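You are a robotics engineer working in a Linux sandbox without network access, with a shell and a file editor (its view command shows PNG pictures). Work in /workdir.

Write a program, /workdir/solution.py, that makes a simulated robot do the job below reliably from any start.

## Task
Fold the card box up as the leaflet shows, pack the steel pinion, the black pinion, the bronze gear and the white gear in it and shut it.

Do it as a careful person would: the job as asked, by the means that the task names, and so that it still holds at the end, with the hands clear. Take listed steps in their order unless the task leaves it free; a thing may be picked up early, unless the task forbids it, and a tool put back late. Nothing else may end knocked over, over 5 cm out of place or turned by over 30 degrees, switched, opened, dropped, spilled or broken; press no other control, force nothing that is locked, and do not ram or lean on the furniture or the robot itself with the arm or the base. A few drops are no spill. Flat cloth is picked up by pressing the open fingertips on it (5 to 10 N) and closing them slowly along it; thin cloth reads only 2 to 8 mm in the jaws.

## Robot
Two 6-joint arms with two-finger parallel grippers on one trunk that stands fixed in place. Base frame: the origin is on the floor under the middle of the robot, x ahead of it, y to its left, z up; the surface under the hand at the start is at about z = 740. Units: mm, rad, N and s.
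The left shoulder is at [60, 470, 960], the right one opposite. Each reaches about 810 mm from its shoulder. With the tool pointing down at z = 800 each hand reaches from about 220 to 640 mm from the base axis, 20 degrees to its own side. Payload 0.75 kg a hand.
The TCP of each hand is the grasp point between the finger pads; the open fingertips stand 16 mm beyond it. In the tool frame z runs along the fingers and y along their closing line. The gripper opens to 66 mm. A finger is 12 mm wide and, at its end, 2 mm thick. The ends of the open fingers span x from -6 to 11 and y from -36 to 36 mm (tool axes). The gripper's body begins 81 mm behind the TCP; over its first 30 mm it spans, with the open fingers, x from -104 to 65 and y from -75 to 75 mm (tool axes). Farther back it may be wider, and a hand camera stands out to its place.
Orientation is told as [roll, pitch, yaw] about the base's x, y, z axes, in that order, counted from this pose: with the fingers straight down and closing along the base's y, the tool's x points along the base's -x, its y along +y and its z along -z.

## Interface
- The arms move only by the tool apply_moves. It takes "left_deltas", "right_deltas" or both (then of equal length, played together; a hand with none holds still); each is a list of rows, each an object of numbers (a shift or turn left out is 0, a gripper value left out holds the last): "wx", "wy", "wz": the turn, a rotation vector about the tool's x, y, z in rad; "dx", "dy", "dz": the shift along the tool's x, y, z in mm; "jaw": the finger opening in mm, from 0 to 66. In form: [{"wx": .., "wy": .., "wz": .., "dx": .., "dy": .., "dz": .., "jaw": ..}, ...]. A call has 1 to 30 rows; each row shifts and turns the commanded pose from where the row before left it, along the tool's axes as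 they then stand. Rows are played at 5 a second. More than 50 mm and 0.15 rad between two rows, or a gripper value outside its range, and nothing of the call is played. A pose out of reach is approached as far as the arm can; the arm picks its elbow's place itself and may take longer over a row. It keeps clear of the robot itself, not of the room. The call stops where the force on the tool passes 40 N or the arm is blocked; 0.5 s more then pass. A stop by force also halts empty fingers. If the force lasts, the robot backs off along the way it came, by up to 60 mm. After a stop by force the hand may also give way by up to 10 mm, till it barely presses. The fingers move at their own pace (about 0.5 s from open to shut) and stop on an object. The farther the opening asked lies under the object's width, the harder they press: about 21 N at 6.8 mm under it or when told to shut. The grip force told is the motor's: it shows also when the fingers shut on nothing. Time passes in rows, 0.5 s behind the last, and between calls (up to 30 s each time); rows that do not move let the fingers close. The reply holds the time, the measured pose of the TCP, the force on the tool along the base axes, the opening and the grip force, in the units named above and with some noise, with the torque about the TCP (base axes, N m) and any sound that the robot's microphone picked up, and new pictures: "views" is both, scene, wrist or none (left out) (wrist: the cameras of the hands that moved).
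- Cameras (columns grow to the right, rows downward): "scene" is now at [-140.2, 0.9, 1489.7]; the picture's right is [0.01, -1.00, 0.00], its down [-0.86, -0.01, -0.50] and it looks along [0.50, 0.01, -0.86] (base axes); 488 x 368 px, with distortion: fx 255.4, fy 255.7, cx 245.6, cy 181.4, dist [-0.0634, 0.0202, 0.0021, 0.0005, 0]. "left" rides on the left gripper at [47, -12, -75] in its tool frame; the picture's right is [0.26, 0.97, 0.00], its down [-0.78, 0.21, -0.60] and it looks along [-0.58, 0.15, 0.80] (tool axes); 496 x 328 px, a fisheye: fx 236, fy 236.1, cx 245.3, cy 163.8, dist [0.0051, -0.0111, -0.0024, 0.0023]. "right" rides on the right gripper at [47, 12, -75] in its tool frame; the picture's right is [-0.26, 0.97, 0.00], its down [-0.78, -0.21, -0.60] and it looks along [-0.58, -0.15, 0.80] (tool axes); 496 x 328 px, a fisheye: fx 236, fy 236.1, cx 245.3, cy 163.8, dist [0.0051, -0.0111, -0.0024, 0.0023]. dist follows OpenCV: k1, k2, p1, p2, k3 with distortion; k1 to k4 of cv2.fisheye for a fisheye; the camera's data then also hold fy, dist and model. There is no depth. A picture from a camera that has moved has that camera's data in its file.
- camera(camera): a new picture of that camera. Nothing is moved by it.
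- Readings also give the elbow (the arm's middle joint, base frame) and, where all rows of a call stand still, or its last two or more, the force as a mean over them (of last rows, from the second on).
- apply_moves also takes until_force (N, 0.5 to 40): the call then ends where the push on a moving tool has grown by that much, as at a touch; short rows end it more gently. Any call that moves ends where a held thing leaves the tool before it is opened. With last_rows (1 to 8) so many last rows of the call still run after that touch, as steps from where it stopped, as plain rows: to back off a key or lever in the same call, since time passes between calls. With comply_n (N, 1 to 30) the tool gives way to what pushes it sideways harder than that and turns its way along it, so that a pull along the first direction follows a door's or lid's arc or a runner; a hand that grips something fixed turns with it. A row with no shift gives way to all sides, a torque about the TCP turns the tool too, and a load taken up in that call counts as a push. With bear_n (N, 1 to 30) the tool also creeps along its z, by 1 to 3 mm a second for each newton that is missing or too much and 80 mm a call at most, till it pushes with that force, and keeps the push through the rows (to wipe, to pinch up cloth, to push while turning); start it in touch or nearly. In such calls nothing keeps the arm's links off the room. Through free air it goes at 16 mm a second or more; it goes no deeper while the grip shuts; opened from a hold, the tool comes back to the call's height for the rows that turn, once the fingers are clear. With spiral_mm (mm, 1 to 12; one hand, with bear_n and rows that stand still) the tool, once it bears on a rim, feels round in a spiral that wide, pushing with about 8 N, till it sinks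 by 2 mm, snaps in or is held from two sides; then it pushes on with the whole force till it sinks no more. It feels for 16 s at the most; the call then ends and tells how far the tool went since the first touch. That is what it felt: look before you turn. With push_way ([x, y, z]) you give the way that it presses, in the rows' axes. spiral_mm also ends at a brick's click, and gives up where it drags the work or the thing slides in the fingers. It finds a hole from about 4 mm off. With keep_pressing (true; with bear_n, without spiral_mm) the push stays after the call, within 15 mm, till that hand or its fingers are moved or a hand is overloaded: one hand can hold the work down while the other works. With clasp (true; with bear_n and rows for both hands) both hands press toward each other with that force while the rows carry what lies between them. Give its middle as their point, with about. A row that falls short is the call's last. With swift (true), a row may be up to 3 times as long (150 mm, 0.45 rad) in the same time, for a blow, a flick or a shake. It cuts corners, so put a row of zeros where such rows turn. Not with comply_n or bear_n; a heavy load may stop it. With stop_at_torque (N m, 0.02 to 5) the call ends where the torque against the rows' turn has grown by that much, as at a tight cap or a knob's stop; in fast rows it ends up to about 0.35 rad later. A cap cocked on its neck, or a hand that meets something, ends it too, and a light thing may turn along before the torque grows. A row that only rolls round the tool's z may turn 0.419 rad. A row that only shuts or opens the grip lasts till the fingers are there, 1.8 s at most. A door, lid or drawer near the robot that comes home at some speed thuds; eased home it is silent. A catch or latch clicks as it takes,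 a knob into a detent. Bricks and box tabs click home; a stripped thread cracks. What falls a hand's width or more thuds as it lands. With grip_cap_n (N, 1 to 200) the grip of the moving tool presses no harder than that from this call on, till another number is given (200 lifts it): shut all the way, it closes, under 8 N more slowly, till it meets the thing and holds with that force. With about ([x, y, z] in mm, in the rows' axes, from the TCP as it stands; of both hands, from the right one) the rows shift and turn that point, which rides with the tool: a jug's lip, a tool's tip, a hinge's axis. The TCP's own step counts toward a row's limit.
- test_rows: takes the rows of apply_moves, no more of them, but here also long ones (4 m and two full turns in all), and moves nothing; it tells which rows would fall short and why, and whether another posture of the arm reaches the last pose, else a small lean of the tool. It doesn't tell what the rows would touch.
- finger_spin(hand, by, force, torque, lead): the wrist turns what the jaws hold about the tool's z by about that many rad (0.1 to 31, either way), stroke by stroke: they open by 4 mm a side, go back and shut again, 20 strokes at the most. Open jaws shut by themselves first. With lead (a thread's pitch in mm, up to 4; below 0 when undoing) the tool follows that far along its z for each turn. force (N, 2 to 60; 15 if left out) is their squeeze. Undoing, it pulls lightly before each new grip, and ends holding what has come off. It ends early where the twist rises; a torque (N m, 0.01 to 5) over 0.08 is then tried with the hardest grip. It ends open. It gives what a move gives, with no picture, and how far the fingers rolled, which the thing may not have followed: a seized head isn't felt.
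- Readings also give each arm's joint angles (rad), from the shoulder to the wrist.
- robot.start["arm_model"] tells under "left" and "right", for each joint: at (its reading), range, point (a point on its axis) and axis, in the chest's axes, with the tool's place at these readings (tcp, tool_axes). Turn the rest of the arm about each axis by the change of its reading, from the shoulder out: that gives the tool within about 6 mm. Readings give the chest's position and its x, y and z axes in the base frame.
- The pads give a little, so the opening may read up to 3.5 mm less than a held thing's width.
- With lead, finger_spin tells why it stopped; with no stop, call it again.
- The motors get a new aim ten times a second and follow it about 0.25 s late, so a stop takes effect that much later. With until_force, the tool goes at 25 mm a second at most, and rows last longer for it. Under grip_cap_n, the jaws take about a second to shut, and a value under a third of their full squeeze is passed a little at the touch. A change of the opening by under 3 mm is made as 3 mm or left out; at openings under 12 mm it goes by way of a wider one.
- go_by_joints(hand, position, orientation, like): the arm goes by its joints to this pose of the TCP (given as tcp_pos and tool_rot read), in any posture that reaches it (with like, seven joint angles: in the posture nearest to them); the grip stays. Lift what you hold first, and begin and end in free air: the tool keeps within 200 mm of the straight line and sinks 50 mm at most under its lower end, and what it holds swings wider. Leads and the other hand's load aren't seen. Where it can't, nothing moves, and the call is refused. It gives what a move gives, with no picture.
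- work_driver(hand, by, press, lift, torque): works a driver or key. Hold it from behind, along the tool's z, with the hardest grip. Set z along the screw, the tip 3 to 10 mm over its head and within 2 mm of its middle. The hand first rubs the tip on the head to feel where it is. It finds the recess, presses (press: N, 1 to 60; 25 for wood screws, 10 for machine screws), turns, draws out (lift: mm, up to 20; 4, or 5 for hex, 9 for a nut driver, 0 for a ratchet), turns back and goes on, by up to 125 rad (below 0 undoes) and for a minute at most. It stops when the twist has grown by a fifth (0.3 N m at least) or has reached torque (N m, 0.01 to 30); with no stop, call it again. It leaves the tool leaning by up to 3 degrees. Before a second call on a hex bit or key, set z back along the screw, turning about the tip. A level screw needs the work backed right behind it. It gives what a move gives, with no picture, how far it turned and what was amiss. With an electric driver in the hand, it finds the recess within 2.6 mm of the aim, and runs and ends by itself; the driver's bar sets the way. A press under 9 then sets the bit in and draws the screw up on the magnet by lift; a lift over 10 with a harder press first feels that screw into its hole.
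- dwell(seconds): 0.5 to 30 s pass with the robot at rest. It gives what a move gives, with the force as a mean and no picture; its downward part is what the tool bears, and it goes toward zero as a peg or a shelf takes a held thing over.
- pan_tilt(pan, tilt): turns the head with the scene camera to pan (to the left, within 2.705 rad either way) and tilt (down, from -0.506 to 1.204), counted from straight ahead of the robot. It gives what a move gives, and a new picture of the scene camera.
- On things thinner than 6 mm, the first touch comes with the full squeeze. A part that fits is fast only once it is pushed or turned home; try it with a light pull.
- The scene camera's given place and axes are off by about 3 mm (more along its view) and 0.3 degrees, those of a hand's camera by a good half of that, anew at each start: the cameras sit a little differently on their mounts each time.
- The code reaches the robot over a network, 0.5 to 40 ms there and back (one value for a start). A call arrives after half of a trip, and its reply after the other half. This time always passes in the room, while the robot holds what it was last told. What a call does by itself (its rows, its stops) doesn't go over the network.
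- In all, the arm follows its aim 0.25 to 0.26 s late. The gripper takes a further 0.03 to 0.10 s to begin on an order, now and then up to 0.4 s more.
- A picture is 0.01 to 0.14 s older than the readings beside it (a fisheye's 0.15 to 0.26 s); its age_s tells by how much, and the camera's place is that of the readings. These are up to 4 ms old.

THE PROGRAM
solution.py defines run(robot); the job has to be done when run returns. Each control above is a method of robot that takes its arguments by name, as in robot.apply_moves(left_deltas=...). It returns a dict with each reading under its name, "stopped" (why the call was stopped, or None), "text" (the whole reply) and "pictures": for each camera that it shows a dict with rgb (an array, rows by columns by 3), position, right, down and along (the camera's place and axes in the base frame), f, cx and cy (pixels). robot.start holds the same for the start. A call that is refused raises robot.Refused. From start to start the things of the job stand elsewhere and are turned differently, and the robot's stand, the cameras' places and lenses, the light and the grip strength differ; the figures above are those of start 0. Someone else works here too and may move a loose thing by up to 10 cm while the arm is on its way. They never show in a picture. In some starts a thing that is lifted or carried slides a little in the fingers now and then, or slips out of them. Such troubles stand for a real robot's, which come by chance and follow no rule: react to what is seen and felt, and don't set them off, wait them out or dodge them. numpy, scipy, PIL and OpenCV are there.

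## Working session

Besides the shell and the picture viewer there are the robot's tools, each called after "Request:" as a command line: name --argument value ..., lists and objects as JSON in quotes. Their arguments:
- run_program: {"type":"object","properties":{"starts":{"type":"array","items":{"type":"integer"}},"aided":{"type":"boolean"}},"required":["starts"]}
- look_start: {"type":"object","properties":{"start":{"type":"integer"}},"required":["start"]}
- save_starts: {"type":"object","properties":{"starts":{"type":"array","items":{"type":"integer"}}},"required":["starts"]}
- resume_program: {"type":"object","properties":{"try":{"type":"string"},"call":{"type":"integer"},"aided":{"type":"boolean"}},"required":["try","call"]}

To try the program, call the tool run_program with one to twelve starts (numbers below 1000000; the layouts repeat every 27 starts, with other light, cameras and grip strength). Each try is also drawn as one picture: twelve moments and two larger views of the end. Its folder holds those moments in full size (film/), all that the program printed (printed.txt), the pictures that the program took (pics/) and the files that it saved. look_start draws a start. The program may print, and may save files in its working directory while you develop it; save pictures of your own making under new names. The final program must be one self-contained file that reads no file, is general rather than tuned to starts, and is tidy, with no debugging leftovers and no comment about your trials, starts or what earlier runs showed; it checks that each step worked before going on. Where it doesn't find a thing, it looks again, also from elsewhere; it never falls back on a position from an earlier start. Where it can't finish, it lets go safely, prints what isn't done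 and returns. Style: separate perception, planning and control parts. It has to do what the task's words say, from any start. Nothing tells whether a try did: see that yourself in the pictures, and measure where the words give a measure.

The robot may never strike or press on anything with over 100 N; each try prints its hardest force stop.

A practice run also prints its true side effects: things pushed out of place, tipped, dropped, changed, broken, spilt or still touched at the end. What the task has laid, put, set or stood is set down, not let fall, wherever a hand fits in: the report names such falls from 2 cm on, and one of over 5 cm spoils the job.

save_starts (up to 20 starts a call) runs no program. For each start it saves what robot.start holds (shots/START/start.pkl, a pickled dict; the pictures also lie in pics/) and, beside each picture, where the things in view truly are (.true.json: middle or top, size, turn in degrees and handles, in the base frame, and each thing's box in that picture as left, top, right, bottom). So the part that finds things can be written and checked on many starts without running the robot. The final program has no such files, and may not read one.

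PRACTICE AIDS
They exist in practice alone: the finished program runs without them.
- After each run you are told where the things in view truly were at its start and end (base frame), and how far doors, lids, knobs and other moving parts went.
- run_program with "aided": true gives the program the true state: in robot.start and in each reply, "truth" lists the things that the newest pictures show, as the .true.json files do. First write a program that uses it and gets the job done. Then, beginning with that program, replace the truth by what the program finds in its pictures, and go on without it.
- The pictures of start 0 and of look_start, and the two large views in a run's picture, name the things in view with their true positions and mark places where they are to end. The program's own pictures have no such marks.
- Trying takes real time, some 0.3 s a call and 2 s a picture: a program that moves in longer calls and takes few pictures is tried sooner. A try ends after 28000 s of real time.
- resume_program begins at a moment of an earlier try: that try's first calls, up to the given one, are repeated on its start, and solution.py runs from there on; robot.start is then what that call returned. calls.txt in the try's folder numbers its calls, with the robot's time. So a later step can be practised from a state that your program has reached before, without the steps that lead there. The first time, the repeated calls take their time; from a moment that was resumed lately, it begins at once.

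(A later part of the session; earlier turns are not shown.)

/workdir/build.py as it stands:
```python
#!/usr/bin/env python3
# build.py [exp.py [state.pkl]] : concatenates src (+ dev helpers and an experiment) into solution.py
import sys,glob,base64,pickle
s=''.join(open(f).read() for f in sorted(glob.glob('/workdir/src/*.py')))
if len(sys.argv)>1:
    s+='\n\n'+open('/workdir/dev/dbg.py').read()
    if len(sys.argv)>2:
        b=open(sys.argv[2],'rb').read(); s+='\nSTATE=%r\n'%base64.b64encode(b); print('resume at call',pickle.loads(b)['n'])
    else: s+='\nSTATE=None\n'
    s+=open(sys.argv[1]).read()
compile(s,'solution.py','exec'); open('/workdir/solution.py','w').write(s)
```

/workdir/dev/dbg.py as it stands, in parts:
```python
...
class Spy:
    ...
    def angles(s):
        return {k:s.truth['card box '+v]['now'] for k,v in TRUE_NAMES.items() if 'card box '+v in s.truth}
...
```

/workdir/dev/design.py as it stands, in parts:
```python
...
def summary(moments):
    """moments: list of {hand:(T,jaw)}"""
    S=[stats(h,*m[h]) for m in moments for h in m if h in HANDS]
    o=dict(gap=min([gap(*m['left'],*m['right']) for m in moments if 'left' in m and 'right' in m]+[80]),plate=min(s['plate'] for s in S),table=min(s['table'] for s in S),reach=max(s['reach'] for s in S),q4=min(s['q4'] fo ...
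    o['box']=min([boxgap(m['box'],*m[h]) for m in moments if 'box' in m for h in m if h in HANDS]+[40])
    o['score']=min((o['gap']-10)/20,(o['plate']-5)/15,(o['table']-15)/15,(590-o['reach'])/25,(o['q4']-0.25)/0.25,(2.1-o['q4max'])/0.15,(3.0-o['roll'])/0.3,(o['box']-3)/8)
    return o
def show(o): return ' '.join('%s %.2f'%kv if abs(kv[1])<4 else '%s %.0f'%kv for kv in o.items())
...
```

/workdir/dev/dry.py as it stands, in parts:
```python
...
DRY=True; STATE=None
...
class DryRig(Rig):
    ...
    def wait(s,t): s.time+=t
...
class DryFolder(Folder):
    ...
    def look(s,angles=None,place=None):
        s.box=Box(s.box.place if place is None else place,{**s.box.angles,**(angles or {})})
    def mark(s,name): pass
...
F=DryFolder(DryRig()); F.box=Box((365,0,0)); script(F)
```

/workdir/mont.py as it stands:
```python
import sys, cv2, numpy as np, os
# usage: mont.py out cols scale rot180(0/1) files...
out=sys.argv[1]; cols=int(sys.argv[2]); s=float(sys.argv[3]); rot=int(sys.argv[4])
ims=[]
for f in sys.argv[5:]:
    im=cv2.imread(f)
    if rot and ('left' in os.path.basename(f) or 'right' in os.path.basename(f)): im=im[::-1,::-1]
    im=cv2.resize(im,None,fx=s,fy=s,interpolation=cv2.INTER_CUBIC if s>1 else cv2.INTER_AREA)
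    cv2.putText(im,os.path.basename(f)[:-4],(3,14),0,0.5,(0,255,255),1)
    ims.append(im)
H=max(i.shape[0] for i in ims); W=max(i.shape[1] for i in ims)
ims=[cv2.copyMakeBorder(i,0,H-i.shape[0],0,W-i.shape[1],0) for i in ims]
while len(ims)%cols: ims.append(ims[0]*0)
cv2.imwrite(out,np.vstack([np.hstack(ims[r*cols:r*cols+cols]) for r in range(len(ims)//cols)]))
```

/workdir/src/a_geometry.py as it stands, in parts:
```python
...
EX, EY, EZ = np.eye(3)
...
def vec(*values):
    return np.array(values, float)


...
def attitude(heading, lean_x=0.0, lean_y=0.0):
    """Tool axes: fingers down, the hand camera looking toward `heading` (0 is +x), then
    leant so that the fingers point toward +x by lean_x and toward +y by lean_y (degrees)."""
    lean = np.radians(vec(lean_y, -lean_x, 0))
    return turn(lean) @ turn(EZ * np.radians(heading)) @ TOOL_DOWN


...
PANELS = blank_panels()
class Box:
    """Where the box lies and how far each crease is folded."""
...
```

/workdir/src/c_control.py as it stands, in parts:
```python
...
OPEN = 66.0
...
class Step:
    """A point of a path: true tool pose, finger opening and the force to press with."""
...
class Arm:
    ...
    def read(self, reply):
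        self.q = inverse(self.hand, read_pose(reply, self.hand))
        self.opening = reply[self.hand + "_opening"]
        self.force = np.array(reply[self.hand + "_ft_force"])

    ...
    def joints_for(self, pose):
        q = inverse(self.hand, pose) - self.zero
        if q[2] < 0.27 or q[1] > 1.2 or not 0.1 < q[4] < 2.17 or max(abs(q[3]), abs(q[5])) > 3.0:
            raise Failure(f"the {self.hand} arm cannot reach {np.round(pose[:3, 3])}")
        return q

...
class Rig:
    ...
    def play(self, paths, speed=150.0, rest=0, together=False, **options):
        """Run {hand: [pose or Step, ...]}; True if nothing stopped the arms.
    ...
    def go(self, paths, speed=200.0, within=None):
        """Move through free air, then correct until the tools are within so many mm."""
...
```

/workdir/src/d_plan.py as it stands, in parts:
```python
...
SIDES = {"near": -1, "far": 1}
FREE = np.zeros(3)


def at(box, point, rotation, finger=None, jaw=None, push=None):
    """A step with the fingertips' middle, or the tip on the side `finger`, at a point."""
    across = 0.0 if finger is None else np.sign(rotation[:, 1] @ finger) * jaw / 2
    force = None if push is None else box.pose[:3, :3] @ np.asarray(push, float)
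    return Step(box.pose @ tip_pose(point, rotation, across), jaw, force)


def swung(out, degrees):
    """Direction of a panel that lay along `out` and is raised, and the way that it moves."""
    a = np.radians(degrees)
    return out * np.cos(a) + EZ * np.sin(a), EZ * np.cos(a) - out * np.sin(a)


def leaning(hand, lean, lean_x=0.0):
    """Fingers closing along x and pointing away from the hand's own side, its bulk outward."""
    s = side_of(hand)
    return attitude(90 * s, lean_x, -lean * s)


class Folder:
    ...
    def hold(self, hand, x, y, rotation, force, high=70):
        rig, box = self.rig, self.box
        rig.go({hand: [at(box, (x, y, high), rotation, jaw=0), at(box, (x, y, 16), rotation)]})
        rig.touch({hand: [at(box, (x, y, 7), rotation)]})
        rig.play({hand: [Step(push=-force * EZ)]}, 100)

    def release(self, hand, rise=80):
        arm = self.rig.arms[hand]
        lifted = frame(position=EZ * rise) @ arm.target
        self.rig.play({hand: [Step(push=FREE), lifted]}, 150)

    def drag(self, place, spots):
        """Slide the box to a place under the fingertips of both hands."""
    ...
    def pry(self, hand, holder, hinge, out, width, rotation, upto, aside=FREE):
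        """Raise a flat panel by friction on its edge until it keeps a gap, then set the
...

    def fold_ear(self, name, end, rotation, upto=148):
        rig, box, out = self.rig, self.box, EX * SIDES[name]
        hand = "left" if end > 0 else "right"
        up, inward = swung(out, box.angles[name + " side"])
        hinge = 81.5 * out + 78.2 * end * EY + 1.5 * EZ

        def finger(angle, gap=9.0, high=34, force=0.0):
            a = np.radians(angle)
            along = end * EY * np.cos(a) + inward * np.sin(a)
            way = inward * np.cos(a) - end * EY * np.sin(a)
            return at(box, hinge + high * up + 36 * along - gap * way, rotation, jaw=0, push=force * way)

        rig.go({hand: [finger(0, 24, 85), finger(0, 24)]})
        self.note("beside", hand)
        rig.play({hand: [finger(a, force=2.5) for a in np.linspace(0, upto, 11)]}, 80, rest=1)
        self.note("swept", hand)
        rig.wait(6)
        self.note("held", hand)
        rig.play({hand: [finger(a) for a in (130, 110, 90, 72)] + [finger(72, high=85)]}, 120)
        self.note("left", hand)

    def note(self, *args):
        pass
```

Request:
resume_program --try "019_start0" --call 7 --aided true

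```text
start 0: the program ran to its end; ended at 211 s after 105 calls; force stops 0; side effects: none; picture: runs/034_start0/film.png
truly, at the start (base frame, mm): card box middle [381.0, 28.0, 741.0], turned 0.0 degrees; steel pinion middle [606.0, 103.0, 749.0], turned -39.0 degrees; card box inside top [381.0, 29.0, 743.0], turned 0.0 degrees; black pinion middle [591.0, 231.0, 749.0], turned 88.0 degrees; bronze gear middle [583.0, 299.0, 749.0], turned -73.0 degrees; white gear middle [583.0, -101.0, 749.0], turned 9.0 degrees; card box front wall middle [380.0, -81.0, 741.0], turned to -0.0 degrees (shut 90.0, open 0.0); card box wall top middle [380.0, -110.0, 741.0], turned to -0.0 degrees (shut 90.0, open 0.0); card box inner wall middle [380.0, -140.0, 741.0], turned to -0.0 degrees (shut 90.0, open 0.0); card box left front ear middle [272.0, -79.0, 741.0], turned to -0.0 degrees (shut 90.0, open 0.0); card box left side middle [273.0, 29.0, 741.0], turned to -0.0 degrees (shut 90.0, open 0.0); card box right front ear middle [488.0, -81.0, 741.0], turned to -0.0 degrees (shut 90.0, open 0.0); card box lid middle [383.0, 239.0, 741.0], turned to 0.0 degrees (shut 90.0, open 0.0); card box back wall middle [382.0, 136.0, 741.0], turned to -0.0 degrees (shut 90.0, open 0.0); card box right side middle [489.0, 27.0, 741.0], turned to -0.0 degrees (shut 90.0, open 0.0); card box left lid wing middle [285.0, 243.0, 741.0], turned to 0.0 degrees (shut 90.0, open 0.0)
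truly, at the end (base frame, mm): card box middle [377.0, -8.0, 741.0], turned -6.0 degrees; steel pinion middle [606.0, 103.0, 749.0], turned -39.0 degrees; card box inside top [377.0, -6.0, 743.0], turned -6.0 degrees; black pinion middle [591.0, 231.0, 749.0], turned 88.0 degrees; bronze gear middle [583.0, 299.0, 749.0], turned -73.0 degrees; white gear middle [583.0, -101.0, 749.0], turned 9.0 degrees; card box right back ear middle [474.0, 89.0, 768.0], turned to 1.4 degrees (shut 90.0, open 0.0); card box front wall middle [365.0, -115.0, 742.0], turned to 0.8 degrees (shut 90.0, open 0.0); card box left side middle [292.0, 2.0, 768.0], turned to 81.1 degrees (shut 90.0, open 0.0); card box left front ear middle [280.0, -105.0, 768.0], turned to 0.0 degrees (shut 90.0, open 0.0); card box right side middle [463.0, -18.0, 768.0], turned to 79.0 degrees (shut 90.0, open 0.0); card box back wall middle [389.0, 100.0, 741.0], turned to 0.0 degrees (shut 90.0, open 0.0); card box right front ear middle [451.0, -124.0, 767.0], turned to -0.8 degrees (shut 90.0, open 0.0); card box wall top middle [361.0, -145.0, 742.0], turned to 0.9 degrees (shut 90.0, open 0.0); card box inner wall middle [358.0, -174.0, 744.0], turned to 1.1 degrees (shut 90.0, open 0.0); card box right lid wing middle [498.0, 194.0, 742.0], turned to 0.3 degrees (shut 90.0, open 0.0)
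truly, parts that move: card box front wall turns from 90 (shut) to 0 (open) degrees: -0 at the start, -0 to 1 on the way, 0.8 at the end; card box wall top turns from 90 (shut) to 0 (open) degrees: -0 at the start, -0 to 1 on the way, 0.9 at the end; card box inner wall turns from 90 (shut) to 0 (open) degrees: -0 at the start, -0 to 1.2 on the way, 1.1 at the end; card box left front ear turns from 90 (shut) to 0 (open) degrees: -0 at the start, -5 to 0.1 on the way, 0 at the end; card box left side turns from 90 (shut) to 0 (open) degrees: -0 at the start, -0 to 137.1 on the way, 81.1 at the end; card box right front ear turns from 90 (shut) to 0 (open) degrees: -0 at the start, -1.7 to -0 on the way, -0.8 at the end; card box lid turns from 90 (shut) to 0 (open) degrees: 0 at the start, -0.6 to 0 on the way, -0 at the end; card box back wall turns from 90 (shut) to 0 (open) degrees: -0 at the start, -0 to 0.6 on the way, 0 at the end
  3] F[28  8 -5] j66 box(366,-66,741|0.4 t0) fS=22 nS=79
#67 dropped R[144 -29   7] e[0 0 0] F[3 2 4] j66 box(366,-66,741|0.2 t0) fS=9 nS=79
#68 scooped R[126 -28  35] e[-6  2  2] F[22  7 -3] j66 box(366,-66,741|0.0 t0) fS=45 nS=79
#69 swept R[ 56 -27  38] e[0 3 4] F[11  6 -3] j27 box(366,-66,741|0.0 t0) fS=135 nS=79 fB=-1 fF=-1
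#70 held R[ 55 -27  39] e[-0  3  4] F[ 9  3 -3] j27 box(366,-66,741|0.0 t0) fS=135 nS=79 fB=-2 fF=-2
#71 left R[108 -28  94] e[1 2 3] F[-1  0 -6] j50 box(366,-66,741|0.0 t0) fS=79 nS=79 fB=-1 fF=-1
== state far at call 74
#79 drag  box(375,-11,742|-0.7 t0) fS=79 nS=79 ~fB=-1 fF=-1
== state sides at call 79
#84 beside R[-109 -111   35] e[3 3 5] F[-2 -2  4] j0 box(375,-11,741|-0.7 t0) fS=78 nS=79 fB=-1 ~fF=-1
#85 swept R[-51 -68  40] e[ 11 -15   0] F[ -9 -34   9] j0 box(374,-4,741|-3.3 t0) In=1 fS=78 nS=137 fB=-1 nB=-4 fF=-1 nF=-3
#86 held R[-53 -65  40] e[  9 -13   0] F[ -5 -27   8] j0 box(373,-2,741|-4.6 t0) In=1 fS=78 nS=137 fB=-1 nB=-4 fF=-1 nF=-4
#87 left R[-65 -96  97] e[2 2 6] F[ 1  0 -6] j0 box(373,-2,741|-4.6 t0) In=1 fS=78 nS=81 fB=-1 fF=-1
#89 beside R[ 113 -111   37] e[2 4 7] F[3 0 4] j0 box(373,-3,741|-4.6 t0) In=1 fS=78 nS=81 fB=-1 fF=-1
#90 swept R[ 66 -49  48] e[4 4 8] F[-11 -12   1] j0 box(373,-3,741|-4.4 t0) Rim=1 In=1 fS=79 nS=81 fB=-1
#91 held R[ 66 -48  48] e[4 5 8] F[-7 -7  2] j0 box(373,-3,741|-4.6 t0) Rim=1 In=1 fS=79 nS=81 fB=-1
#92 left R[ 68 -96  96] e[1 2 5] F[-0 -0 -7] j0 box(373,-3,741|-4.6 t0) Rim=1 In=1 fS=79 nS=81 fB=-1
#99 beside L[-111  116   31] e[-1  2 -0] F[-1 -1  4] j0 box(372,-4,741|-4.4 t0) Rim=1 In=1 fS=79 nS=81 fB=-1
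#100 swept L[-66  54  36] e[-6  1 -3] F[-6 10  4] j0 box(381,-10,741|-7.2 t0) Fr=1 Rim=1 In=1 fS=79 nS=109 fB=-1 nB=3
#101 held L[-65  52  36] e[-5 -0 -3] F[-4  7  4] j0 box(381,-10,741|-7.2 t0) Fr=1 Rim=1 In=1 fS=79 nS=110 fB=-1 nB=3
#102 left L[-63 100  90] e[ 0  2 -0] F[-0  1 -6] j0 box(381,-10,741|-7.2 t0) Rim=1 In=1 fS=79 nS=81 fB=-1 nB=4
#104 beside L[111 116  28] e[-1  1 -2] F[ 2 -3  4] j0 box(381,-10,741|-7.4 t0) Rim=1 In=1 fS=79 nS=81 fB=-1 nB=4
#105 swept L[65 55 41] e[3 2 1] F[-12  14   2] j0 box(378,-9,741|-6.5 t0) Fr=1 Rim=1 In=1 fS=116 nS=81 fB=1 nB=4
#106 held L[65 54 41] e[3 2 1] F[-8  8  2] j0 box(378,-9,741|-6.3 t0) Fr=1 In=1 fS=115 nS=81 fB=1 nB=4
#107 left L[ 67 100  86] e[-0  3 -5] F[-1  0 -7] j0 box(378,-9,741|-6.3 t0) In=1 fS=79 nS=81 fB=1 nB=4
== state ears at call 109
#112 end  box(377,-8,741|-6.3 t0) In=1 fS=79 nS=81 fB=1 ~nB=4
== state end at call 112
```

```bash
cd /workdir
python3 - <<'EOF'
s=open('/workdir/src/d_plan.py').read()
i=s.index('    def fold_ear(self'); j=s.index('    def note(self')
new='''    def fold_ear(self, name, end, upto=146):
        rig, box, out = self.rig, self.box, EX * SIDES[name]
        hand = "left" if end > 0 else "right"
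        up, inward = swung(out, box.angles[name + " side"])
        hinge = 81.5 * out + 78.2 * end * EY + 1.5 * EZ
        lean = np.radians(EAR_LEAN[name])

        def grip(angle, jaw, high=30, force=0.0):
            a = np.radians(angle)
            along = end * EY * np.cos(a) + inward * np.sin(a)
            way = inward * np.cos(a) - end * EY * np.sin(a)
            z = along * np.sin(lean) - up * np.cos(lean)
            x = (along * np.cos(lean) + up * np.sin(lean)) * SIDES[name]
            return at(box, hinge + high * up + 45 * along, np.array([x, np.cross(z, x), z]).T,
                      jaw=jaw, push=force * way)

        rig.go({hand: [grip(0, 36, 90), grip(0, 36)]}, within=2)
        self.note("beside", hand)
        rig.play({hand: [Step(jaw=0)]}, rest=3)
        self.note("gripped", hand)
        for a0, a1 in ((0, 45), (45, 90), (90, upto)):
            rig.play({hand: [grip(a, 0, force=4) for a in np.linspace(a0, a1, 6)[1:]]}, 150, rest=1)
            self.note("turned", hand)
        rig.wait(6)
        self.note("held", hand)
        rig.play({hand: [grip(a, 0) for a in np.linspace(upto, 88, 5)[1:]]}, 200)
        rig.play({hand: [grip(88, 24), grip(88, 24), grip(88, 24, 90)]}, 150)
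        self.note("left", hand)

'''
s=s[:i]+new+s[j:]
s=s.replace('FREE = np.zeros(3)','FREE = np.zeros(3)\nEAR_LEAN = {"near": 12, "far": 0}')
open('/workdir/src/d_plan.py','w').write(s)
EOF
cat > dev/e3.py <<'EOF'
def script(F):
    rig=F.rig
    if DRY: F.look({'near side':79,'far side':79},(378,0,0)); rig.go({'left':[at(F.box,(0,200,100),leaning('left',15,-10))],'right':[at(F.box,(0,-60,100),leaning('right',15,-10))]}); rig.log=[]
    for e in (-1,1):
        W,H=('right','left') if e<0 else ('left','right'); h=attitude(-90*e,0,26*e)
        rig.go({W:[at(F.box,(0,150*e,100),attitude(0,0,-10*e))],H:[at(F.box,(0,-100*e,100),h)]})
        F.hold(H,0,-42*e,h,26)
        for name in SIDES:
            if name=='far': rig.go({W:[at(F.box,(40,130*e,100),attitude(0,0,0))]})
            F.fold_ear(name,e); F.look({'%s %s ear'%(name,'front' if e<0 else 'back'):88})
        F.release(H,80)
    F.mark('ears')
EOF
python3 dev/dry.py dev/e3.py | cut -c1-150; ./build.py dev/e3.py runs/034_start0/state_sides.pkl
```

```text
beside     t 13 hands  93 plate  28 table  39 reach 502 q4 0.6-1.1 roll 2.9 ltip:floor=2
gripped    t 15 hands  93 plate  28 table  39 reach 458 q4 0.6-1.0 roll 2.9 ltip:floor=2 rtip:nF=0
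turned     t 18 hands  65 plate  29 table  39 reach 458 q4 0.6-1.0 roll 2.8 ltip:floor=2 rtip:nF=0
turned     t 20 hands  45 plate  52 table  39 reach 458 q4 0.6-0.9 roll 2.2 ltip:floor=2
turned     t 23 hands  41 plate  41 table  39 reach 458 q4 0.6-0.7 roll 1.9 ltip:floor=2 rtip:nS=3
left       t 33 hands  41 plate  47 table  39 reach 458 q4 0.6-0.9 roll 1.9 ltip:floor=2
beside     t 38 hands  77 plate 105 table  39 reach 583 q4 0.6-1.6 roll 1.9 ltip:floor=2
gripped    t 39 hands  77 plate 137 table  39 reach 569 q4 0.6-1.4 roll 1.9 ltip:floor=2 rtip:fF=0
turned     t 42 hands  67 plate 137 table  39 reach 566 q4 0.6-1.4 roll 1.9 ltip:floor=2 rtip:fF=0
turned     t 45 hands  42 plate 137 table  39 reach 566 q4 0.6-1.4 roll 1.9 ltip:floor=2
resume at call 79Traceback (most recent call last):
  File "/workdir/dev/dry.py", line 51, in <module>
    F=DryFolder(DryRig()); F.box=Box((365,0,0)); script(F)
                                                 ~~~~~~^^^
  File "<string>", line 10, in script
  File "<string>", line 592, in fold_ear
  File "<string>", line 344, in play
  File "<string>", line 382, in _track
  File "<string>", line 289, in joints_for
Failure: the right arm cannot reach [446. -45. 791.]
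```

```bash
cd /workdir && cat > tmp/d3.py <<'EOF'
exec(open('/workdir/dev/design.py').read())
def grip(b,s,e,sign,lean,side,a,high=30):
    out=s*EX; up,inw=swung(out,side); hinge=81.5*out+78.2*e*EY+1.5*EZ; a=np.radians(a); lean=np.radians(lean)
    along=e*EY*np.cos(a)+inw*np.sin(a); z=along*np.sin(lean)-up*np.cos(lean); x=(along*np.cos(lean)+up*np.sin(lean))*sign
    return at(b,hinge+high*up+45*along,np.array([x,np.cross(z,x),z]).T).pose
for s in (-1,1):
  for sign in (-1,1):
   for lean in (-8,0,8):
    for x,y in ((370,0),(370,-40),(385,-40)):
        b=Box((x,y,0)); H=(at(b,(0,42,5),attitude(90,0,-26)).pose,0)
        M=[dict(left=H,right=(grip(b,s,-1,sign,lean,side,a,hi),j)) for side,a,hi,j in ((82,0,90,36),(82,0,30,36),(85,45,30,4),(85,90,30,4),(85,120,30,4),(85,146,30,4),(85,88,90,24))]
        o=summary(M)
        if o['score']>-0.3: print(s,sign,lean,x,y,show(o))
EOF
python3 tmp/d3.py
```

```text
-1 -1 0 370 0 gap 14 plate 29 table 37 reach 493 q4 0.53 q4max 1.03 roll 2.77 box 40 score 0.20
-1 -1 0 370 -40 gap 14 plate 29 table 37 reach 483 q4 0.58 q4max 0.96 roll 2.73 box 40 score 0.20
-1 -1 0 385 -40 gap 14 plate 42 table 37 reach 492 q4 0.61 q4max 0.98 roll 2.69 box 40 score 0.20
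-1 -1 8 370 0 gap 27 plate 28 table 37 reach 463 q4 0.53 q4max 1.04 roll 2.83 box 40 score 0.56
-1 -1 8 370 -40 gap 27 plate 28 table 37 reach 483 q4 0.58 q4max 0.97 roll 2.81 box 40 score 0.63
-1 -1 8 385 -40 gap 27 plate 41 table 37 reach 492 q4 0.61 q4max 0.98 roll 2.78 box 40 score 0.75
-1 1 -8 370 0 gap 14 plate 28 table 37 reach 514 q4 0.53 q4max 1.16 roll 3.01 box 40 score -0.04
-1 1 -8 370 -40 gap 14 plate 28 table 37 reach 483 q4 0.46 q4max 1.07 roll 3.04 box 40 score -0.14
-1 1 -8 385 -40 gap 14 plate 41 table 37 reach 492 q4 0.48 q4max 1.09 roll 3.07 box 40 score -0.23
-1 1 0 370 0 gap 28 plate 29 table 37 reach 484 q4 0.53 q4max 1.02 roll 2.99 box 40 score 0.04
-1 1 0 370 -40 gap 28 plate 29 table 37 reach 483 q4 0.58 q4max 0.95 roll 3.02 box 40 score -0.07
-1 1 0 385 -40 gap 28 plate 42 table 37 reach 492 q4 0.61 q4max 0.97 roll 3.05 box 40 score -0.18
-1 1 8 370 0 gap 41 plate 28 table 37 reach 454 q4 0.53 q4max 1.05 roll 2.95 box 40 score 0.18
-1 1 8 370 -40 gap 41 plate 28 table 37 reach 483 q4 0.58 q4max 0.98 roll 2.98 box 40 score 0.06
-1 1 8 385 -40 gap 41 plate 41 table 37 reach 492 q4 0.61 q4max 0.99 roll 3.02 box 40 score -0.08
1 -1 0 370 0 gap 14 plate 129 table 37 reach 580 q4 0.53 q4max 1.43 roll 3.08 box 40 score -0.28
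1 -1 0 370 -40 gap 14 plate 129 table 37 reach 551 q4 0.58 q4max 1.35 roll 3.02 box 40 score -0.07
1 -1 0 385 -40 gap 14 plate 144 table 37 reach 562 q4 0.61 q4max 1.40 roll 3.01 box 40 score -0.02
1 -1 8 370 -40 gap 27 plate 129 table 37 reach 553 q4 0.58 q4max 1.49 roll 3.04 box 40 score -0.13
1 -1 8 385 -40 gap 27 plate 144 table 37 reach 565 q4 0.61 q4max 1.54 roll 3.02 box 40 score -0.08
1 1 -8 370 0 gap 14 plate 129 table 37 reach 586 q4 0.53 q4max 1.45 roll 1.88 box 40 score 0.17
1 1 -8 370 -40 gap 14 plate 129 table 37 reach 556 q4 0.58 q4max 1.30 roll 2.03 box 40 score 0.20
1 1 -8 385 -40 gap 14 plate 144 table 37 reach 566 q4 0.61 q4max 1.34 roll 2.03 box 40 score 0.20
1 1 0 370 0 gap 28 plate 129 table 37 reach 578 q4 0.53 q4max 1.46 roll 1.88 box 40 score 0.48
1 1 0 370 -40 gap 28 plate 129 table 37 reach 549 q4 0.58 q4max 1.37 roll 2.03 box 40 score 0.89
1 1 0 385 -40 gap 28 plate 144 table 37 reach 560 q4 0.61 q4max 1.41 roll 2.03 box 40 score 0.89
1 1 8 370 0 gap 42 plate 129 table 37 reach 583 q4 0.53 q4max 1.63 roll 1.88 box 40 score 0.27
1 1 8 370 -40 gap 42 plate 129 table 37 reach 558 q4 0.58 q4max 1.51 roll 2.03 box 40 score 1.28
1 1 8 385 -40 gap 42 plate 144 table 37 reach 570 q4 0.61 q4max 1.56 roll 2.03 box 40 score 0.81
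```

```bash
cd /workdir && python3 - <<'EOF'
s=open('/workdir/src/d_plan.py').read()
s=s.replace('''        up, inward = swung(out, box.angles[name + " side"])
        hinge = 81.5 * out + 78.2 * end * EY + 1.5 * EZ
        lean''','''        hinge = 81.5 * out + 78.2 * end * EY + 1.5 * EZ
        lean''').replace('''            a = np.radians(angle)
            along = end * EY * np.cos(a) + inward * np.sin(a)
            way = inward * np.cos(a) - end * EY * np.sin(a)
            z =''','''            up, inward = swung(out, np.interp(angle, (0, 45), (box.angles[name + " side"], 84)))
            a = np.radians(angle)
            along = end * EY * np.cos(a) + inward * np.sin(a)
            way = inward * np.cos(a) - end * EY * np.sin(a)
            z =''').replace('{"near": 12, "far": 0}','{"near": 8, "far": 5}')
open('/workdir/src/d_plan.py','w').write(s)
EOF
cat > dev/e3.py <<'EOF'
def script(F):
    rig=F.rig
    if DRY: F.look({'near side':79,'far side':79},(378,0,0)); rig.go({'left':[at(F.box,(0,200,100),leaning('left',15,-10))],'right':[at(F.box,(0,-60,100),leaning('right',15,-10))]}); rig.log=[]
    for e in (-1,1):
        W,H=('right','left') if e<0 else ('left','right'); h=attitude(-90*e,0,26*e)
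        F.drag(vec(375,45*e,0),{'left':(0,200),'right':(0,-35)}); F.look(); F.note('drag')
        rig.go({W:[at(F.box,(-20,150*e,100),attitude(0,0,-5*e))],H:[at(F.box,(0,-100*e,100),h)]})
        F.hold(H,0,-42*e,h,26)
        for name in SIDES:
            if name=='far': rig.go({W:[at(F.box,(40,130*e,100),attitude(0,0,0))]})
            F.fold_ear(name,e); F.look({'%s %s ear'%(name,'front' if e<0 else 'back'):88})
        F.release(H,80)
        rig.go({W:[at(F.box,(0,170*e,100),attitude(0,0,-10*e))],H:[at(F.box,(0,-170*e,100),attitude(0,0,10*e))]}); F.look()
    F.mark('ears')
EOF
python3 dev/dry.py dev/e3.py | cut -c1-130 | grep -v gripped; ./build.py dev/e3.py runs/034_start0/state_sides.pkl
```

```text
drag       t  9 hands 100 plate 150 table  41 reach 522 q4 0.8-1.1 roll 2.2 ltip:Lid=2 rtip:floor=2
beside     t 19 hands  98 plate  26 table  39 reach 491 q4 0.6-1.1 roll 2.9 ltip:floor=2
turned     t 23 hands  67 plate  29 table  39 reach 490 q4 0.6-0.8 roll 2.8 ltip:floor=2 rtip:nF=0
turned     t 26 hands  38 plate  69 table  39 reach 490 q4 0.6-0.8 roll 2.0 ltip:floor=2
turned     t 29 hands  26 plate  55 table  39 reach 490 q4 0.6-0.7 roll 2.0 ltip:floor=2
left       t 39 hands  26 plate  60 table  39 reach 490 q4 0.6-0.9 roll 2.0 ltip:floor=2
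beside     t 43 hands  68 plate 118 table  39 reach 565 q4 0.6-1.5 roll 2.0 ltip:floor=2
turned     t 48 hands  58 plate 134 table  39 reach 547 q4 0.6-1.4 roll 2.0 ltip:floor=2 rtip:fF=0
turned     t 50 hands  39 plate 134 table  39 reach 530 q4 0.6-1.3 roll 2.0 ltip:floor=2
turned     t 53 hands  34 plate 134 table  39 reach 549 q4 0.6-1.3 roll 2.0 ltip:floor=2
left       t 63 hands  34 plate 134 table  39 reach 547 q4 0.6-1.4 roll 2.0 ltip:floor=2
drag       t 77 hands  39 plate 134 table  39 reach 552 q4 0.6-1.4 roll 2.3 ltip:floor=2 ltip:Bk=2 rtip:Fr=2 rtip:Rim=5 ltip:Lid=2
beside     t 88 hands  98 plate  26 table  39 reach 501 q4 0.6-1.0 roll 2.9 rbody:fF=8 rbody:nF=8 rtip:floor=2
turned     t 92 hands  67 plate  29 table  39 reach 490 q4 0.6-0.8 roll 2.8 ltip:nB=0 rtip:floor=2 rbody:fF=8 rbody:nF=8
turned     t 95 hands  38 plate  69 table  39 reach 490 q4 0.6-0.8 roll 2.0 rtip:floor=2 rbody:fF=8 rbody:nF=8
turned     t 97 hands  26 plate  55 table  39 reach 490 q4 0.6-0.7 roll 2.0 rtip:floor=2 rbody:fF=8 rbody:nF=8
left       t107 hands  26 plate  60 table  39 reach 490 q4 0.6-0.9 roll 2.0 rtip:floor=2 rbody:fF=8 rbody:nF=8
beside     t112 hands  68 plate 118 table  39 reach 565 q4 0.6-1.5 roll 2.0 rtip:floor=2 rbody:fF=8 rbody:nF=8
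turned     t116 hands  58 plate 134 table  39 reach 547 q4 0.6-1.4 roll 2.0 ltip:fB=0 rtip:floor=2 rbody:fF=8 rbody:nF=8
turned     t119 hands  39 plate 134 table  39 reach 530 q4 0.6-1.3 roll 2.0 rtip:floor=2 rbody:fF=8 rbody:nF=8
turned     t122 hands  34 plate 134 table  39 reach 549 q4 0.6-1.3 roll 2.0 rtip:floor=2 rbody:fF=8 rbody:nF=8
left       t131 hands  34 plate 134 table  39 reach 547 q4 0.6-1.4 roll 2.0 rtip:floor=2 rbody:fF=8 rbody:nF=8
resume at call 79
```

```bash
cd /workdir && sed -i 's/max(abs(q\[3\]), abs(q\[5\])) > 3.0:/max(abs(q[3]), abs(q[5])) > 3.08:/' src/c_control.py && python3 -c "
import pickle
s=pickle.load(open('shots/0/start.pkl','rb'))
print([j['range'] for j in s['arm_model']['right']['joints']] if 'joints' in s['arm_model']['right'] else s['arm_model']['right'])" | cut -c1-300; ./build.py dev/e3.py runs/034_start0/state_sides.pkl
```

```text
{'at': [0.93916, 0.45413, 0.0, 1.09886, 0.00454, 1.60186, 0.93497], 'range': [[-3.05433, 3.05433], [-1.81514, 1.22173], [0.0, 0.0], [0.03491, 3.10669], [-3.05433, 3.05433], [-1.8326, 2.19911], [-3.05433, 3.05433]], 'point': [[60.0, -470.0, -48.1], [60.0, -470.0, 0.0], [60.0, -470.0, 0.0], [169.3, -3
resume at call 79
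```

Request:
resume_program --try "034_start0" --call 79 --aided true

```text
start 0: the program ran to its end; ended at 288 s after 78 calls; force stops 0; side effects: none; picture: runs/035_start0/film.png
truly, at the start (base frame, mm): card box middle [381.0, 28.0, 741.0], turned 0.0 degrees; steel pinion middle [606.0, 103.0, 749.0], turned -39.0 degrees; card box inside top [381.0, 29.0, 743.0], turned 0.0 degrees; black pinion middle [591.0, 231.0, 749.0], turned 88.0 degrees; bronze gear middle [583.0, 299.0, 749.0], turned -73.0 degrees; white gear middle [583.0, -101.0, 749.0], turned 9.0 degrees; card box front wall middle [380.0, -81.0, 741.0], turned to -0.0 degrees (shut 90.0, open 0.0); card box wall top middle [380.0, -110.0, 741.0], turned to -0.0 degrees (shut 90.0, open 0.0); card box inner wall middle [380.0, -140.0, 741.0], turned to -0.0 degrees (shut 90.0, open 0.0); card box left front ear middle [272.0, -79.0, 741.0], turned to -0.0 degrees (shut 90.0, open 0.0); card box left side middle [273.0, 29.0, 741.0], turned to -0.0 degrees (shut 90.0, open 0.0); card box right front ear middle [488.0, -81.0, 741.0], turned to -0.0 degrees (shut 90.0, open 0.0); card box lid middle [383.0, 239.0, 741.0], turned to 0.0 degrees (shut 90.0, open 0.0); card box back wall middle [382.0, 136.0, 741.0], turned to -0.0 degrees (shut 90.0, open 0.0); card box right side middle [489.0, 27.0, 741.0], turned to -0.0 degrees (shut 90.0, open 0.0); card box left lid wing middle [285.0, 243.0, 741.0], turned to 0.0 degrees (shut 90.0, open 0.0)
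truly, at the end (base frame, mm): card box middle [377.0, 36.0, 742.0], turned 1.0 degrees; steel pinion middle [606.0, 103.0, 749.0], turned -39.0 degrees; card box inside top [377.0, 38.0, 743.0], turned 1.0 degrees; black pinion middle [591.0, 231.0, 749.0], turned 88.0 degrees; bronze gear middle [583.0, 299.0, 749.0], turned -73.0 degrees; white gear middle [583.0, -101.0, 749.0], turned 9.0 degrees; card box inner wall middle [379.0, -132.0, 743.0], turned to -0.0 degrees (shut 90.0, open 0.0); card box wall top middle [379.0, -102.0, 742.0], turned to 0.0 degrees (shut 90.0, open 0.0); card box lid middle [374.0, 247.0, 741.0], turned to 0.0 degrees (shut 90.0, open 0.0); card box back wall middle [375.0, 144.0, 741.0], turned to -0.0 degrees (shut 90.0, open 0.0); card box front wall middle [379.0, -72.0, 742.0], turned to 0.9 degrees (shut 90.0, open 0.0); card box right back ear middle [433.0, 116.0, 773.0], turned to 87.2 degrees (shut 90.0, open 0.0); card box right front ear middle [436.0, -44.0, 773.0], turned to 85.5 degrees (shut 90.0, open 0.0); card box left back ear middle [319.0, 115.0, 773.0], turned to 87.0 degrees (shut 90.0, open 0.0); card box left front ear middle [321.0, -45.0, 773.0], turned to 86.2 degrees (shut 90.0, open 0.0); card box right lid wing middle [471.0, 252.0, 742.0], turned to 0.2 degrees (shut 90.0, open 0.0)
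truly, parts that move: card box front wall turns from 90 (shut) to 0 (open) degrees: -0 at the start, -0 to 1.2 on the way, 0.9 at the end; card box wall top turns from 90 (shut) to 0 (open) degrees: -0 at the start, -0 to -0 on the way, 0 at the end; card box inner wall turns from 90 (shut) to 0 (open) degrees: -0 at the start, -0 to -0 on the way, -0 at the end; card box left front ear turns from 90 (shut) to 0 (open) degrees: -0 at the start, -5 to 148.3 on the way, 86.2 at the end; card box left side turns from 90 (shut) to 0 (open) degrees: -0 at the start, -0 to 137.1 on the way, 80.4 at the end; card box right front ear turns from 90 (shut) to 0 (open) degrees: -0 at the start, -1.7 to 147.4 on the way, 85.5 at the end; card box lid turns from 90 (shut) to 0 (open) degrees: 0 at the start, -0.2 to 0 on the way, 0 at the end; card box back wall turns from 90 (shut) to 0 (open) degrees: -0 at the start, -0.4 to 0.2 on the way, -0 at the end
14  -9   1] j36 box(375,-43,741|-0.5 t0) fS=78 nS=80 fB=-1 fF=-1 nF=86
#108 gripped R[  90 -123   34] e[ 2 -0  3] F[-14  -9   1] j2 box(375,-43,741|-0.5 t0) fS=78 nS=80 fB=-1 nF=86
#109 turned R[  53 -109   38] e[-0  1  3] F[10  3 -5] j2 box(375,-43,741|-0.5 t0) fS=84 nS=80 fB=-1 fF=46 nF=86
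#110 turned R[ 40 -75  40] e[0 3 4] F[-14 -16   2] j2 box(376,-43,741|-0.4 t0) fS=84 nS=80 fB=-1 fF=92 nF=86
#111 turned R[ 61 -38  38] e[2 3 4] F[-16 -14   2] j2 box(376,-43,741|0.0 t0) fS=84 nS=80 fB=-1 fF=147 nF=86
#112 held R[ 62 -37  38] e[2 4 4] F[-10  -8   3] j2 box(376,-43,741|0.0 t0) fS=83 nS=80 fB=-1 fF=147 nF=86
#114 left R[ 47 -79  99] e[1 1 3] F[-1  0 -6] j24 box(376,-43,741|-0.2 t0) fS=79 nS=80 fB=-1 fF=86 nF=86
#123 drag  box(378,35,742|0.3 t0) fS=79 nS=80 ~fB=-1 fF=86 nF=86
#130 beside L[-86 124  30] e[ 1  0 -1] F[ 2 -4  2] j36 box(378,36,741|0.7 t0) fS=79 nS=80 ~fB=-1 fF=86 nF=86
#131 gripped L[-86 124  30] e[ 1  1 -1] F[ 1 -4  3] j2 box(378,36,741|0.7 t0) fS=79 nS=80 ~fB=-1 fF=86 nF=86
#132 turned L[-49 110  34] e[ 4  0 -0] F[-6 11  2] j2 box(378,36,741|0.7 t0) fS=79 nS=84 ~fB=-1 nB=46 fF=86 nF=86
#133 turned L[-37  76  37] e[ 3 -2  1] F[-4 13  4] j2 box(378,36,741|0.7 t0) fS=79 nS=82 fB=-1 nB=92 fF=86 nF=86
#134 turned L[-61  37  35] e[-1 -4  1] F[-0  6  4] j2 box(378,36,741|0.7 t0) fS=79 nS=80 fB=-1 nB=147 fF=86 nF=86
#135 held L[-61  36  34] e[-1 -5  0] F[-0  5  4] j2 box(378,36,741|0.7 t0) fS=79 nS=81 fB=-1 nB=148 fF=86 nF=86
#137 left L[-47  77  96] e[-0 -3  0] F[ 1 -1 -7] j24 box(378,36,741|0.7 t0) fS=79 nS=80 fB=-1 nB=87 fF=86 nF=86
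#143 beside L[ 87 124  30] e[ 0  1 -1] F[ 13 -10  -5] j36 box(378,36,741|0.7 t0) fS=79 nS=80 fB=-1 nB=87 fF=86 nF=86
#144 gripped L[ 87 124  29] e[-0  1 -1] F[ 14 -12   0] j2 box(378,36,741|0.7 t0) fS=79 nS=80 nB=87 fF=86 nF=86
#145 turned L[ 54 110  33] e[ 1 -0 -1] F[18 -9 -7] j2 box(378,36,741|0.7 t0) fS=84 nS=80 fB=46 nB=87 fF=86 nF=86
#146 turned L[43 79 36] e[ 3  1 -0] F[-10  16   1] j2 box(378,36,742|0.5 t0) Fr=1 fS=83 nS=80 fB=92 nB=87 fF=86 nF=86
#147 turned L[66 43 33] e[ 6  3 -1] F[-15  18   0] j2 box(379,35,741|0.0 t0) Fr=1 fS=82 nS=80 fB=148 nB=87 fF=86 nF=86
#148 held L[66 43 33] e[ 7  2 -1] F[-11  13   1] j2 box(379,35,741|-0.5 t0) Fr=1 fS=82 nS=80 fB=149 nB=87 fF=86 nF=86
#150 left L[49 81 96] e[3 2 0] F[-0  1 -6] j24 box(377,36,741|0.7 t0) Fr=1 fS=80 nS=80 fB=87 nB=87 fF=86 nF=86
== state ears at call 154
#157 end  box(377,36,742|0.7 t0) ~fS=80 ~nS=80 fB=87 nB=87 fF=86 nF=86
== state end at call 157
```

```bash
cd /workdir && sed -i 's/> 3.08:/> 3.02:/' src/c_control.py; f=$(ls runs/035_start0/pics/*.png | tail -3); python3 mont.py tmp/a.png 3 1.0 1 $f
```

```text
(no output)
```

View /workdir/tmp/a.png

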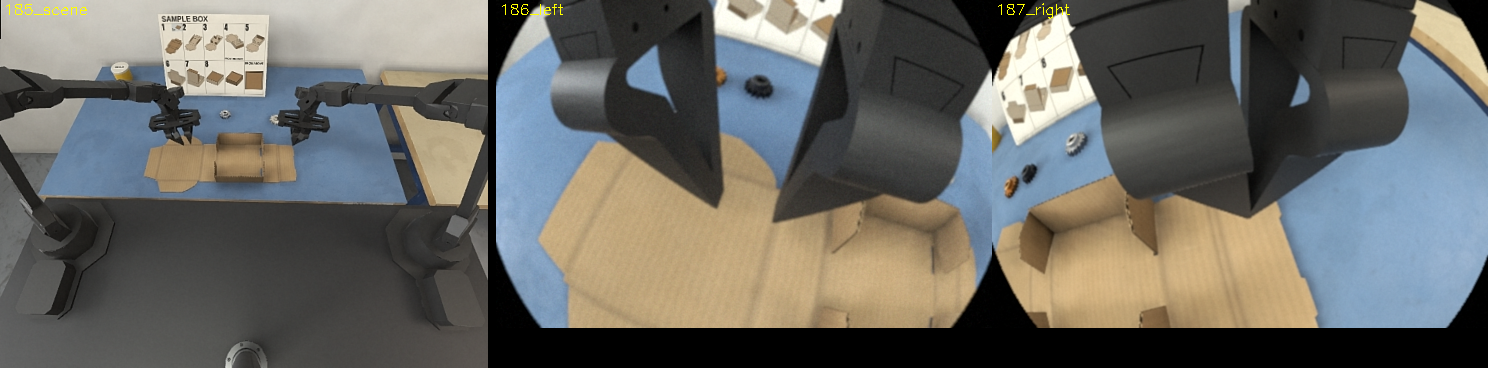

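```bash
cd /workdir && python3 - <<'EOF'
s=open('/workdir/src/d_plan.py').read()
j=s.index('    def note(self')
new='''    def raise_front(self):
        rig, out = self.rig, -EY
        hinge = self.pry("right", "left", 138 * out, out, 55, attitude(15, -13, 10), 36)
        hinge = hinge - 56.5 * out

        def finger(angle, radius, lean, jaw=40):
            return at(self.box, hinge + radius * swung(out, angle)[0], attitude(0, -10, lean), out, jaw, FREE)

        rig.play({"right": [finger(4, 118, 12, OPEN), finger(3, 118, 35)]}, 120)
        self.note("ready", "right", out)
        rig.play({"right": [finger(2.5, 106, 35), finger(6, 98, 35), finger(14, 92, 35), finger(25, 88, 35)]}, 40, rest=1)
        self.note("scooped", "right", out)
        rig.play({"right": [finger(a, 86, np.interp(a, (40, 100), (35, 15))) for a in range(35, 106, 10)]}, 80, rest=1)
        self.note("raised", "right", out)
        rig.wait(5)
        rig.play({"right": [finger(a, 86, 15) for a in (90, 75, 60)] + [finger(68, 135, 15)]}, 120)
        self.note("left", "right", out)

    def roll_front(self):
        rig, box = self.rig, self.box
        rim = vec(0, -78, 55)

        def fingers(point, lean, jaw, push=FREE):
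            return at(box, point, attitude(0, -5, lean), EY, jaw, push)

        rig.go({"right": [fingers((0, -150, 125), 20, 30), fingers((0, -150, 72), 20, 30)]})
        self.note("behind", "right", EY)
        over = [fingers((0, -110, 76), 20, 40), fingers((0, -82, 82), 20, OPEN)]
        over += [fingers(rim + 32 * swung(-EY, a)[0], 20, OPEN, 5 * swung(-EY, a)[1]) for a in (110, 130, 150, 170)]
        rig.play({"right": over}, 70, rest=1)
        self.note("over", "right", EY)
        for angles in ((175, 185, 200), (215, 230, 245), (255, 262)):
            down = []
            for a in angles:
                along, way = swung(-EY, a)
                point, lean = rim + np.interp(a, (175, 255), (32, 40)) * along, np.interp(a, (175, 255), (20, 0))
                down.append(fingers(point, lean, (point[1] + 82) / np.cos(np.radians(lean)), 5 * way * EZ))
            rig.play({"right": down}, 50, rest=1)
            self.note("down", "right", EY)
        rig.play({"right": [at(box, (0, -78, 15), attitude(0, -5, 0), jaw=0, push=FREE)]}, 50, rest=4)
        self.note("pinched", "right", EY)
        rig.wait(5)
        rig.play({"right": [Step(jaw=40), Step(jaw=40), at(box, (0, -78, 100), attitude(0, -5, 0))]}, 120)
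        self.note("left", "right", EY)

'''
open('/workdir/src/d_plan.py','w').write(s[:j]+new+s[j:])
EOF
cat > dev/e4.py <<'EOF'
def script(F):
    rig=F.rig
    if DRY:
        F.look({'near side':79,'far side':79,**{k:87 for k in PANELS if 'ear' in k}},(377,36,0)); rig.go({'left':[at(F.box,(0,170,100),attitude(0,0,-10))],'right':[at(F.box,(0,-170,100),attitude(0,0,10))]}); rig.log=[]
    h=attitude(90,0,-26)
    F.drag(vec(375,90,0),{'left':(0,170),'right':(0,-35)}); F.look(); F.note('drag')
    rig.go({'right':[at(F.box,(0,-170,100),attitude(0,0,10))],'left':[at(F.box,(0,100,100),h)]})
    F.hold('left',0,34,h,7); F.mark('held')
    F.raise_front(); F.look(); F.mark('front')
    F.roll_front(); F.release('left',80); F.look(); F.mark('rolled')
EOF
python3 dev/dry.py dev/e4.py | cut -c1-160; ./build.py dev/e4.py runs/035_start0/state_ears.pkl
```

```text
drag       t 10 hands 100 plate 131 table  41 reach 587 q4 0.8-1.3 roll 2.4 rbody:fF=0 ltip:Bk=2 rtip:floor=2 rtip:Fr=2 rtip:fF=4 ltip:Lid=2
touched    t 20 hands 100 plate 134 table  39 reach 581 q4 0.5-1.3 roll 2.3 lbody:fB=7 lbody:nB=2 ltip:floor=2 rtip:In=3
braced     t 23 hands 100 plate 134 table  39 reach 507 q4 0.5-1.0 roll 1.6 ltip:floor=2 lbody:fB=7 lbody:nB=1 rtip:In=2
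lifted     t 36 hands 100 plate 134 table  39 reach 517 q4 0.5-1.1 roll 1.6 ltip:floor=2 lbody:fB=7 lbody:nB=1 rtip:In=3
dropped    t 45 hands 100 plate 134 table  39 reach 517 q4 0.5-1.1 roll 1.6 ltip:floor=2 lbody:fB=7 lbody:nB=1 rtip:In=6
ready      t 47 hands 100 plate 134 table  33 reach 503 q4 0.5-1.0 roll 1.6 ltip:floor=2 lbody:fB=7 lbody:nB=1
scooped    t 50 hands 100 plate 134 table  33 reach 458 q4 0.5-0.8 roll 1.6 ltip:floor=2 lbody:fB=7 lbody:nB=1 rtip:In=6
raised     t 53 hands  30 plate 134 table  39 reach 588 q4 0.5-1.4 roll 1.6 ltip:floor=2 lbody:fB=7 lbody:nB=1
left       t 60 hands  52 plate 134 table  39 reach 571 q4 0.5-1.3 roll 1.6 ltip:floor=2 lbody:fB=7 lbody:nB=1
behind     t 62 hands 100 plate 134 table  39 reach 509 q4 0.5-1.1 roll 1.6 ltip:floor=2 lbody:fB=7 lbody:nB=1
over       t 64 hands  53 plate 134 table  39 reach 531 q4 0.5-1.0 roll 1.6 ltip:floor=2 lbody:fB=7 lbody:nB=1
down       t 66 hands  33 plate 134 table  39 reach 559 q4 0.5-1.1 roll 1.6 ltip:floor=2 lbody:fB=7 lbody:nB=1
down       t 68 hands   9 plate 134 table  39 reach 586 q4 0.5-1.4 roll 1.6 ltip:floor=2 lbody:fB=7 lbody:nB=1 rbody:fF=6
down       t 70 hands   9 plate 131 table  39 reach 592 q4 0.5-1.4 roll 1.6 ltip:floor=2 lbody:fB=7 lbody:nB=1 rbody:fF=3
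pinched    t 71 hands  12 plate 133 table  39 reach 589 q4 0.5-1.4 roll 1.6 ltip:floor=2 lbody:fB=7 lbody:nB=1 rbody:fF=2
left       t 78 hands  12 plate 133 table  39 reach 596 q4 0.5-1.6 roll 1.6 ltip:floor=2 lbody:fB=7 lbody:nB=1 rbody:fF=2
resume at call 154
```

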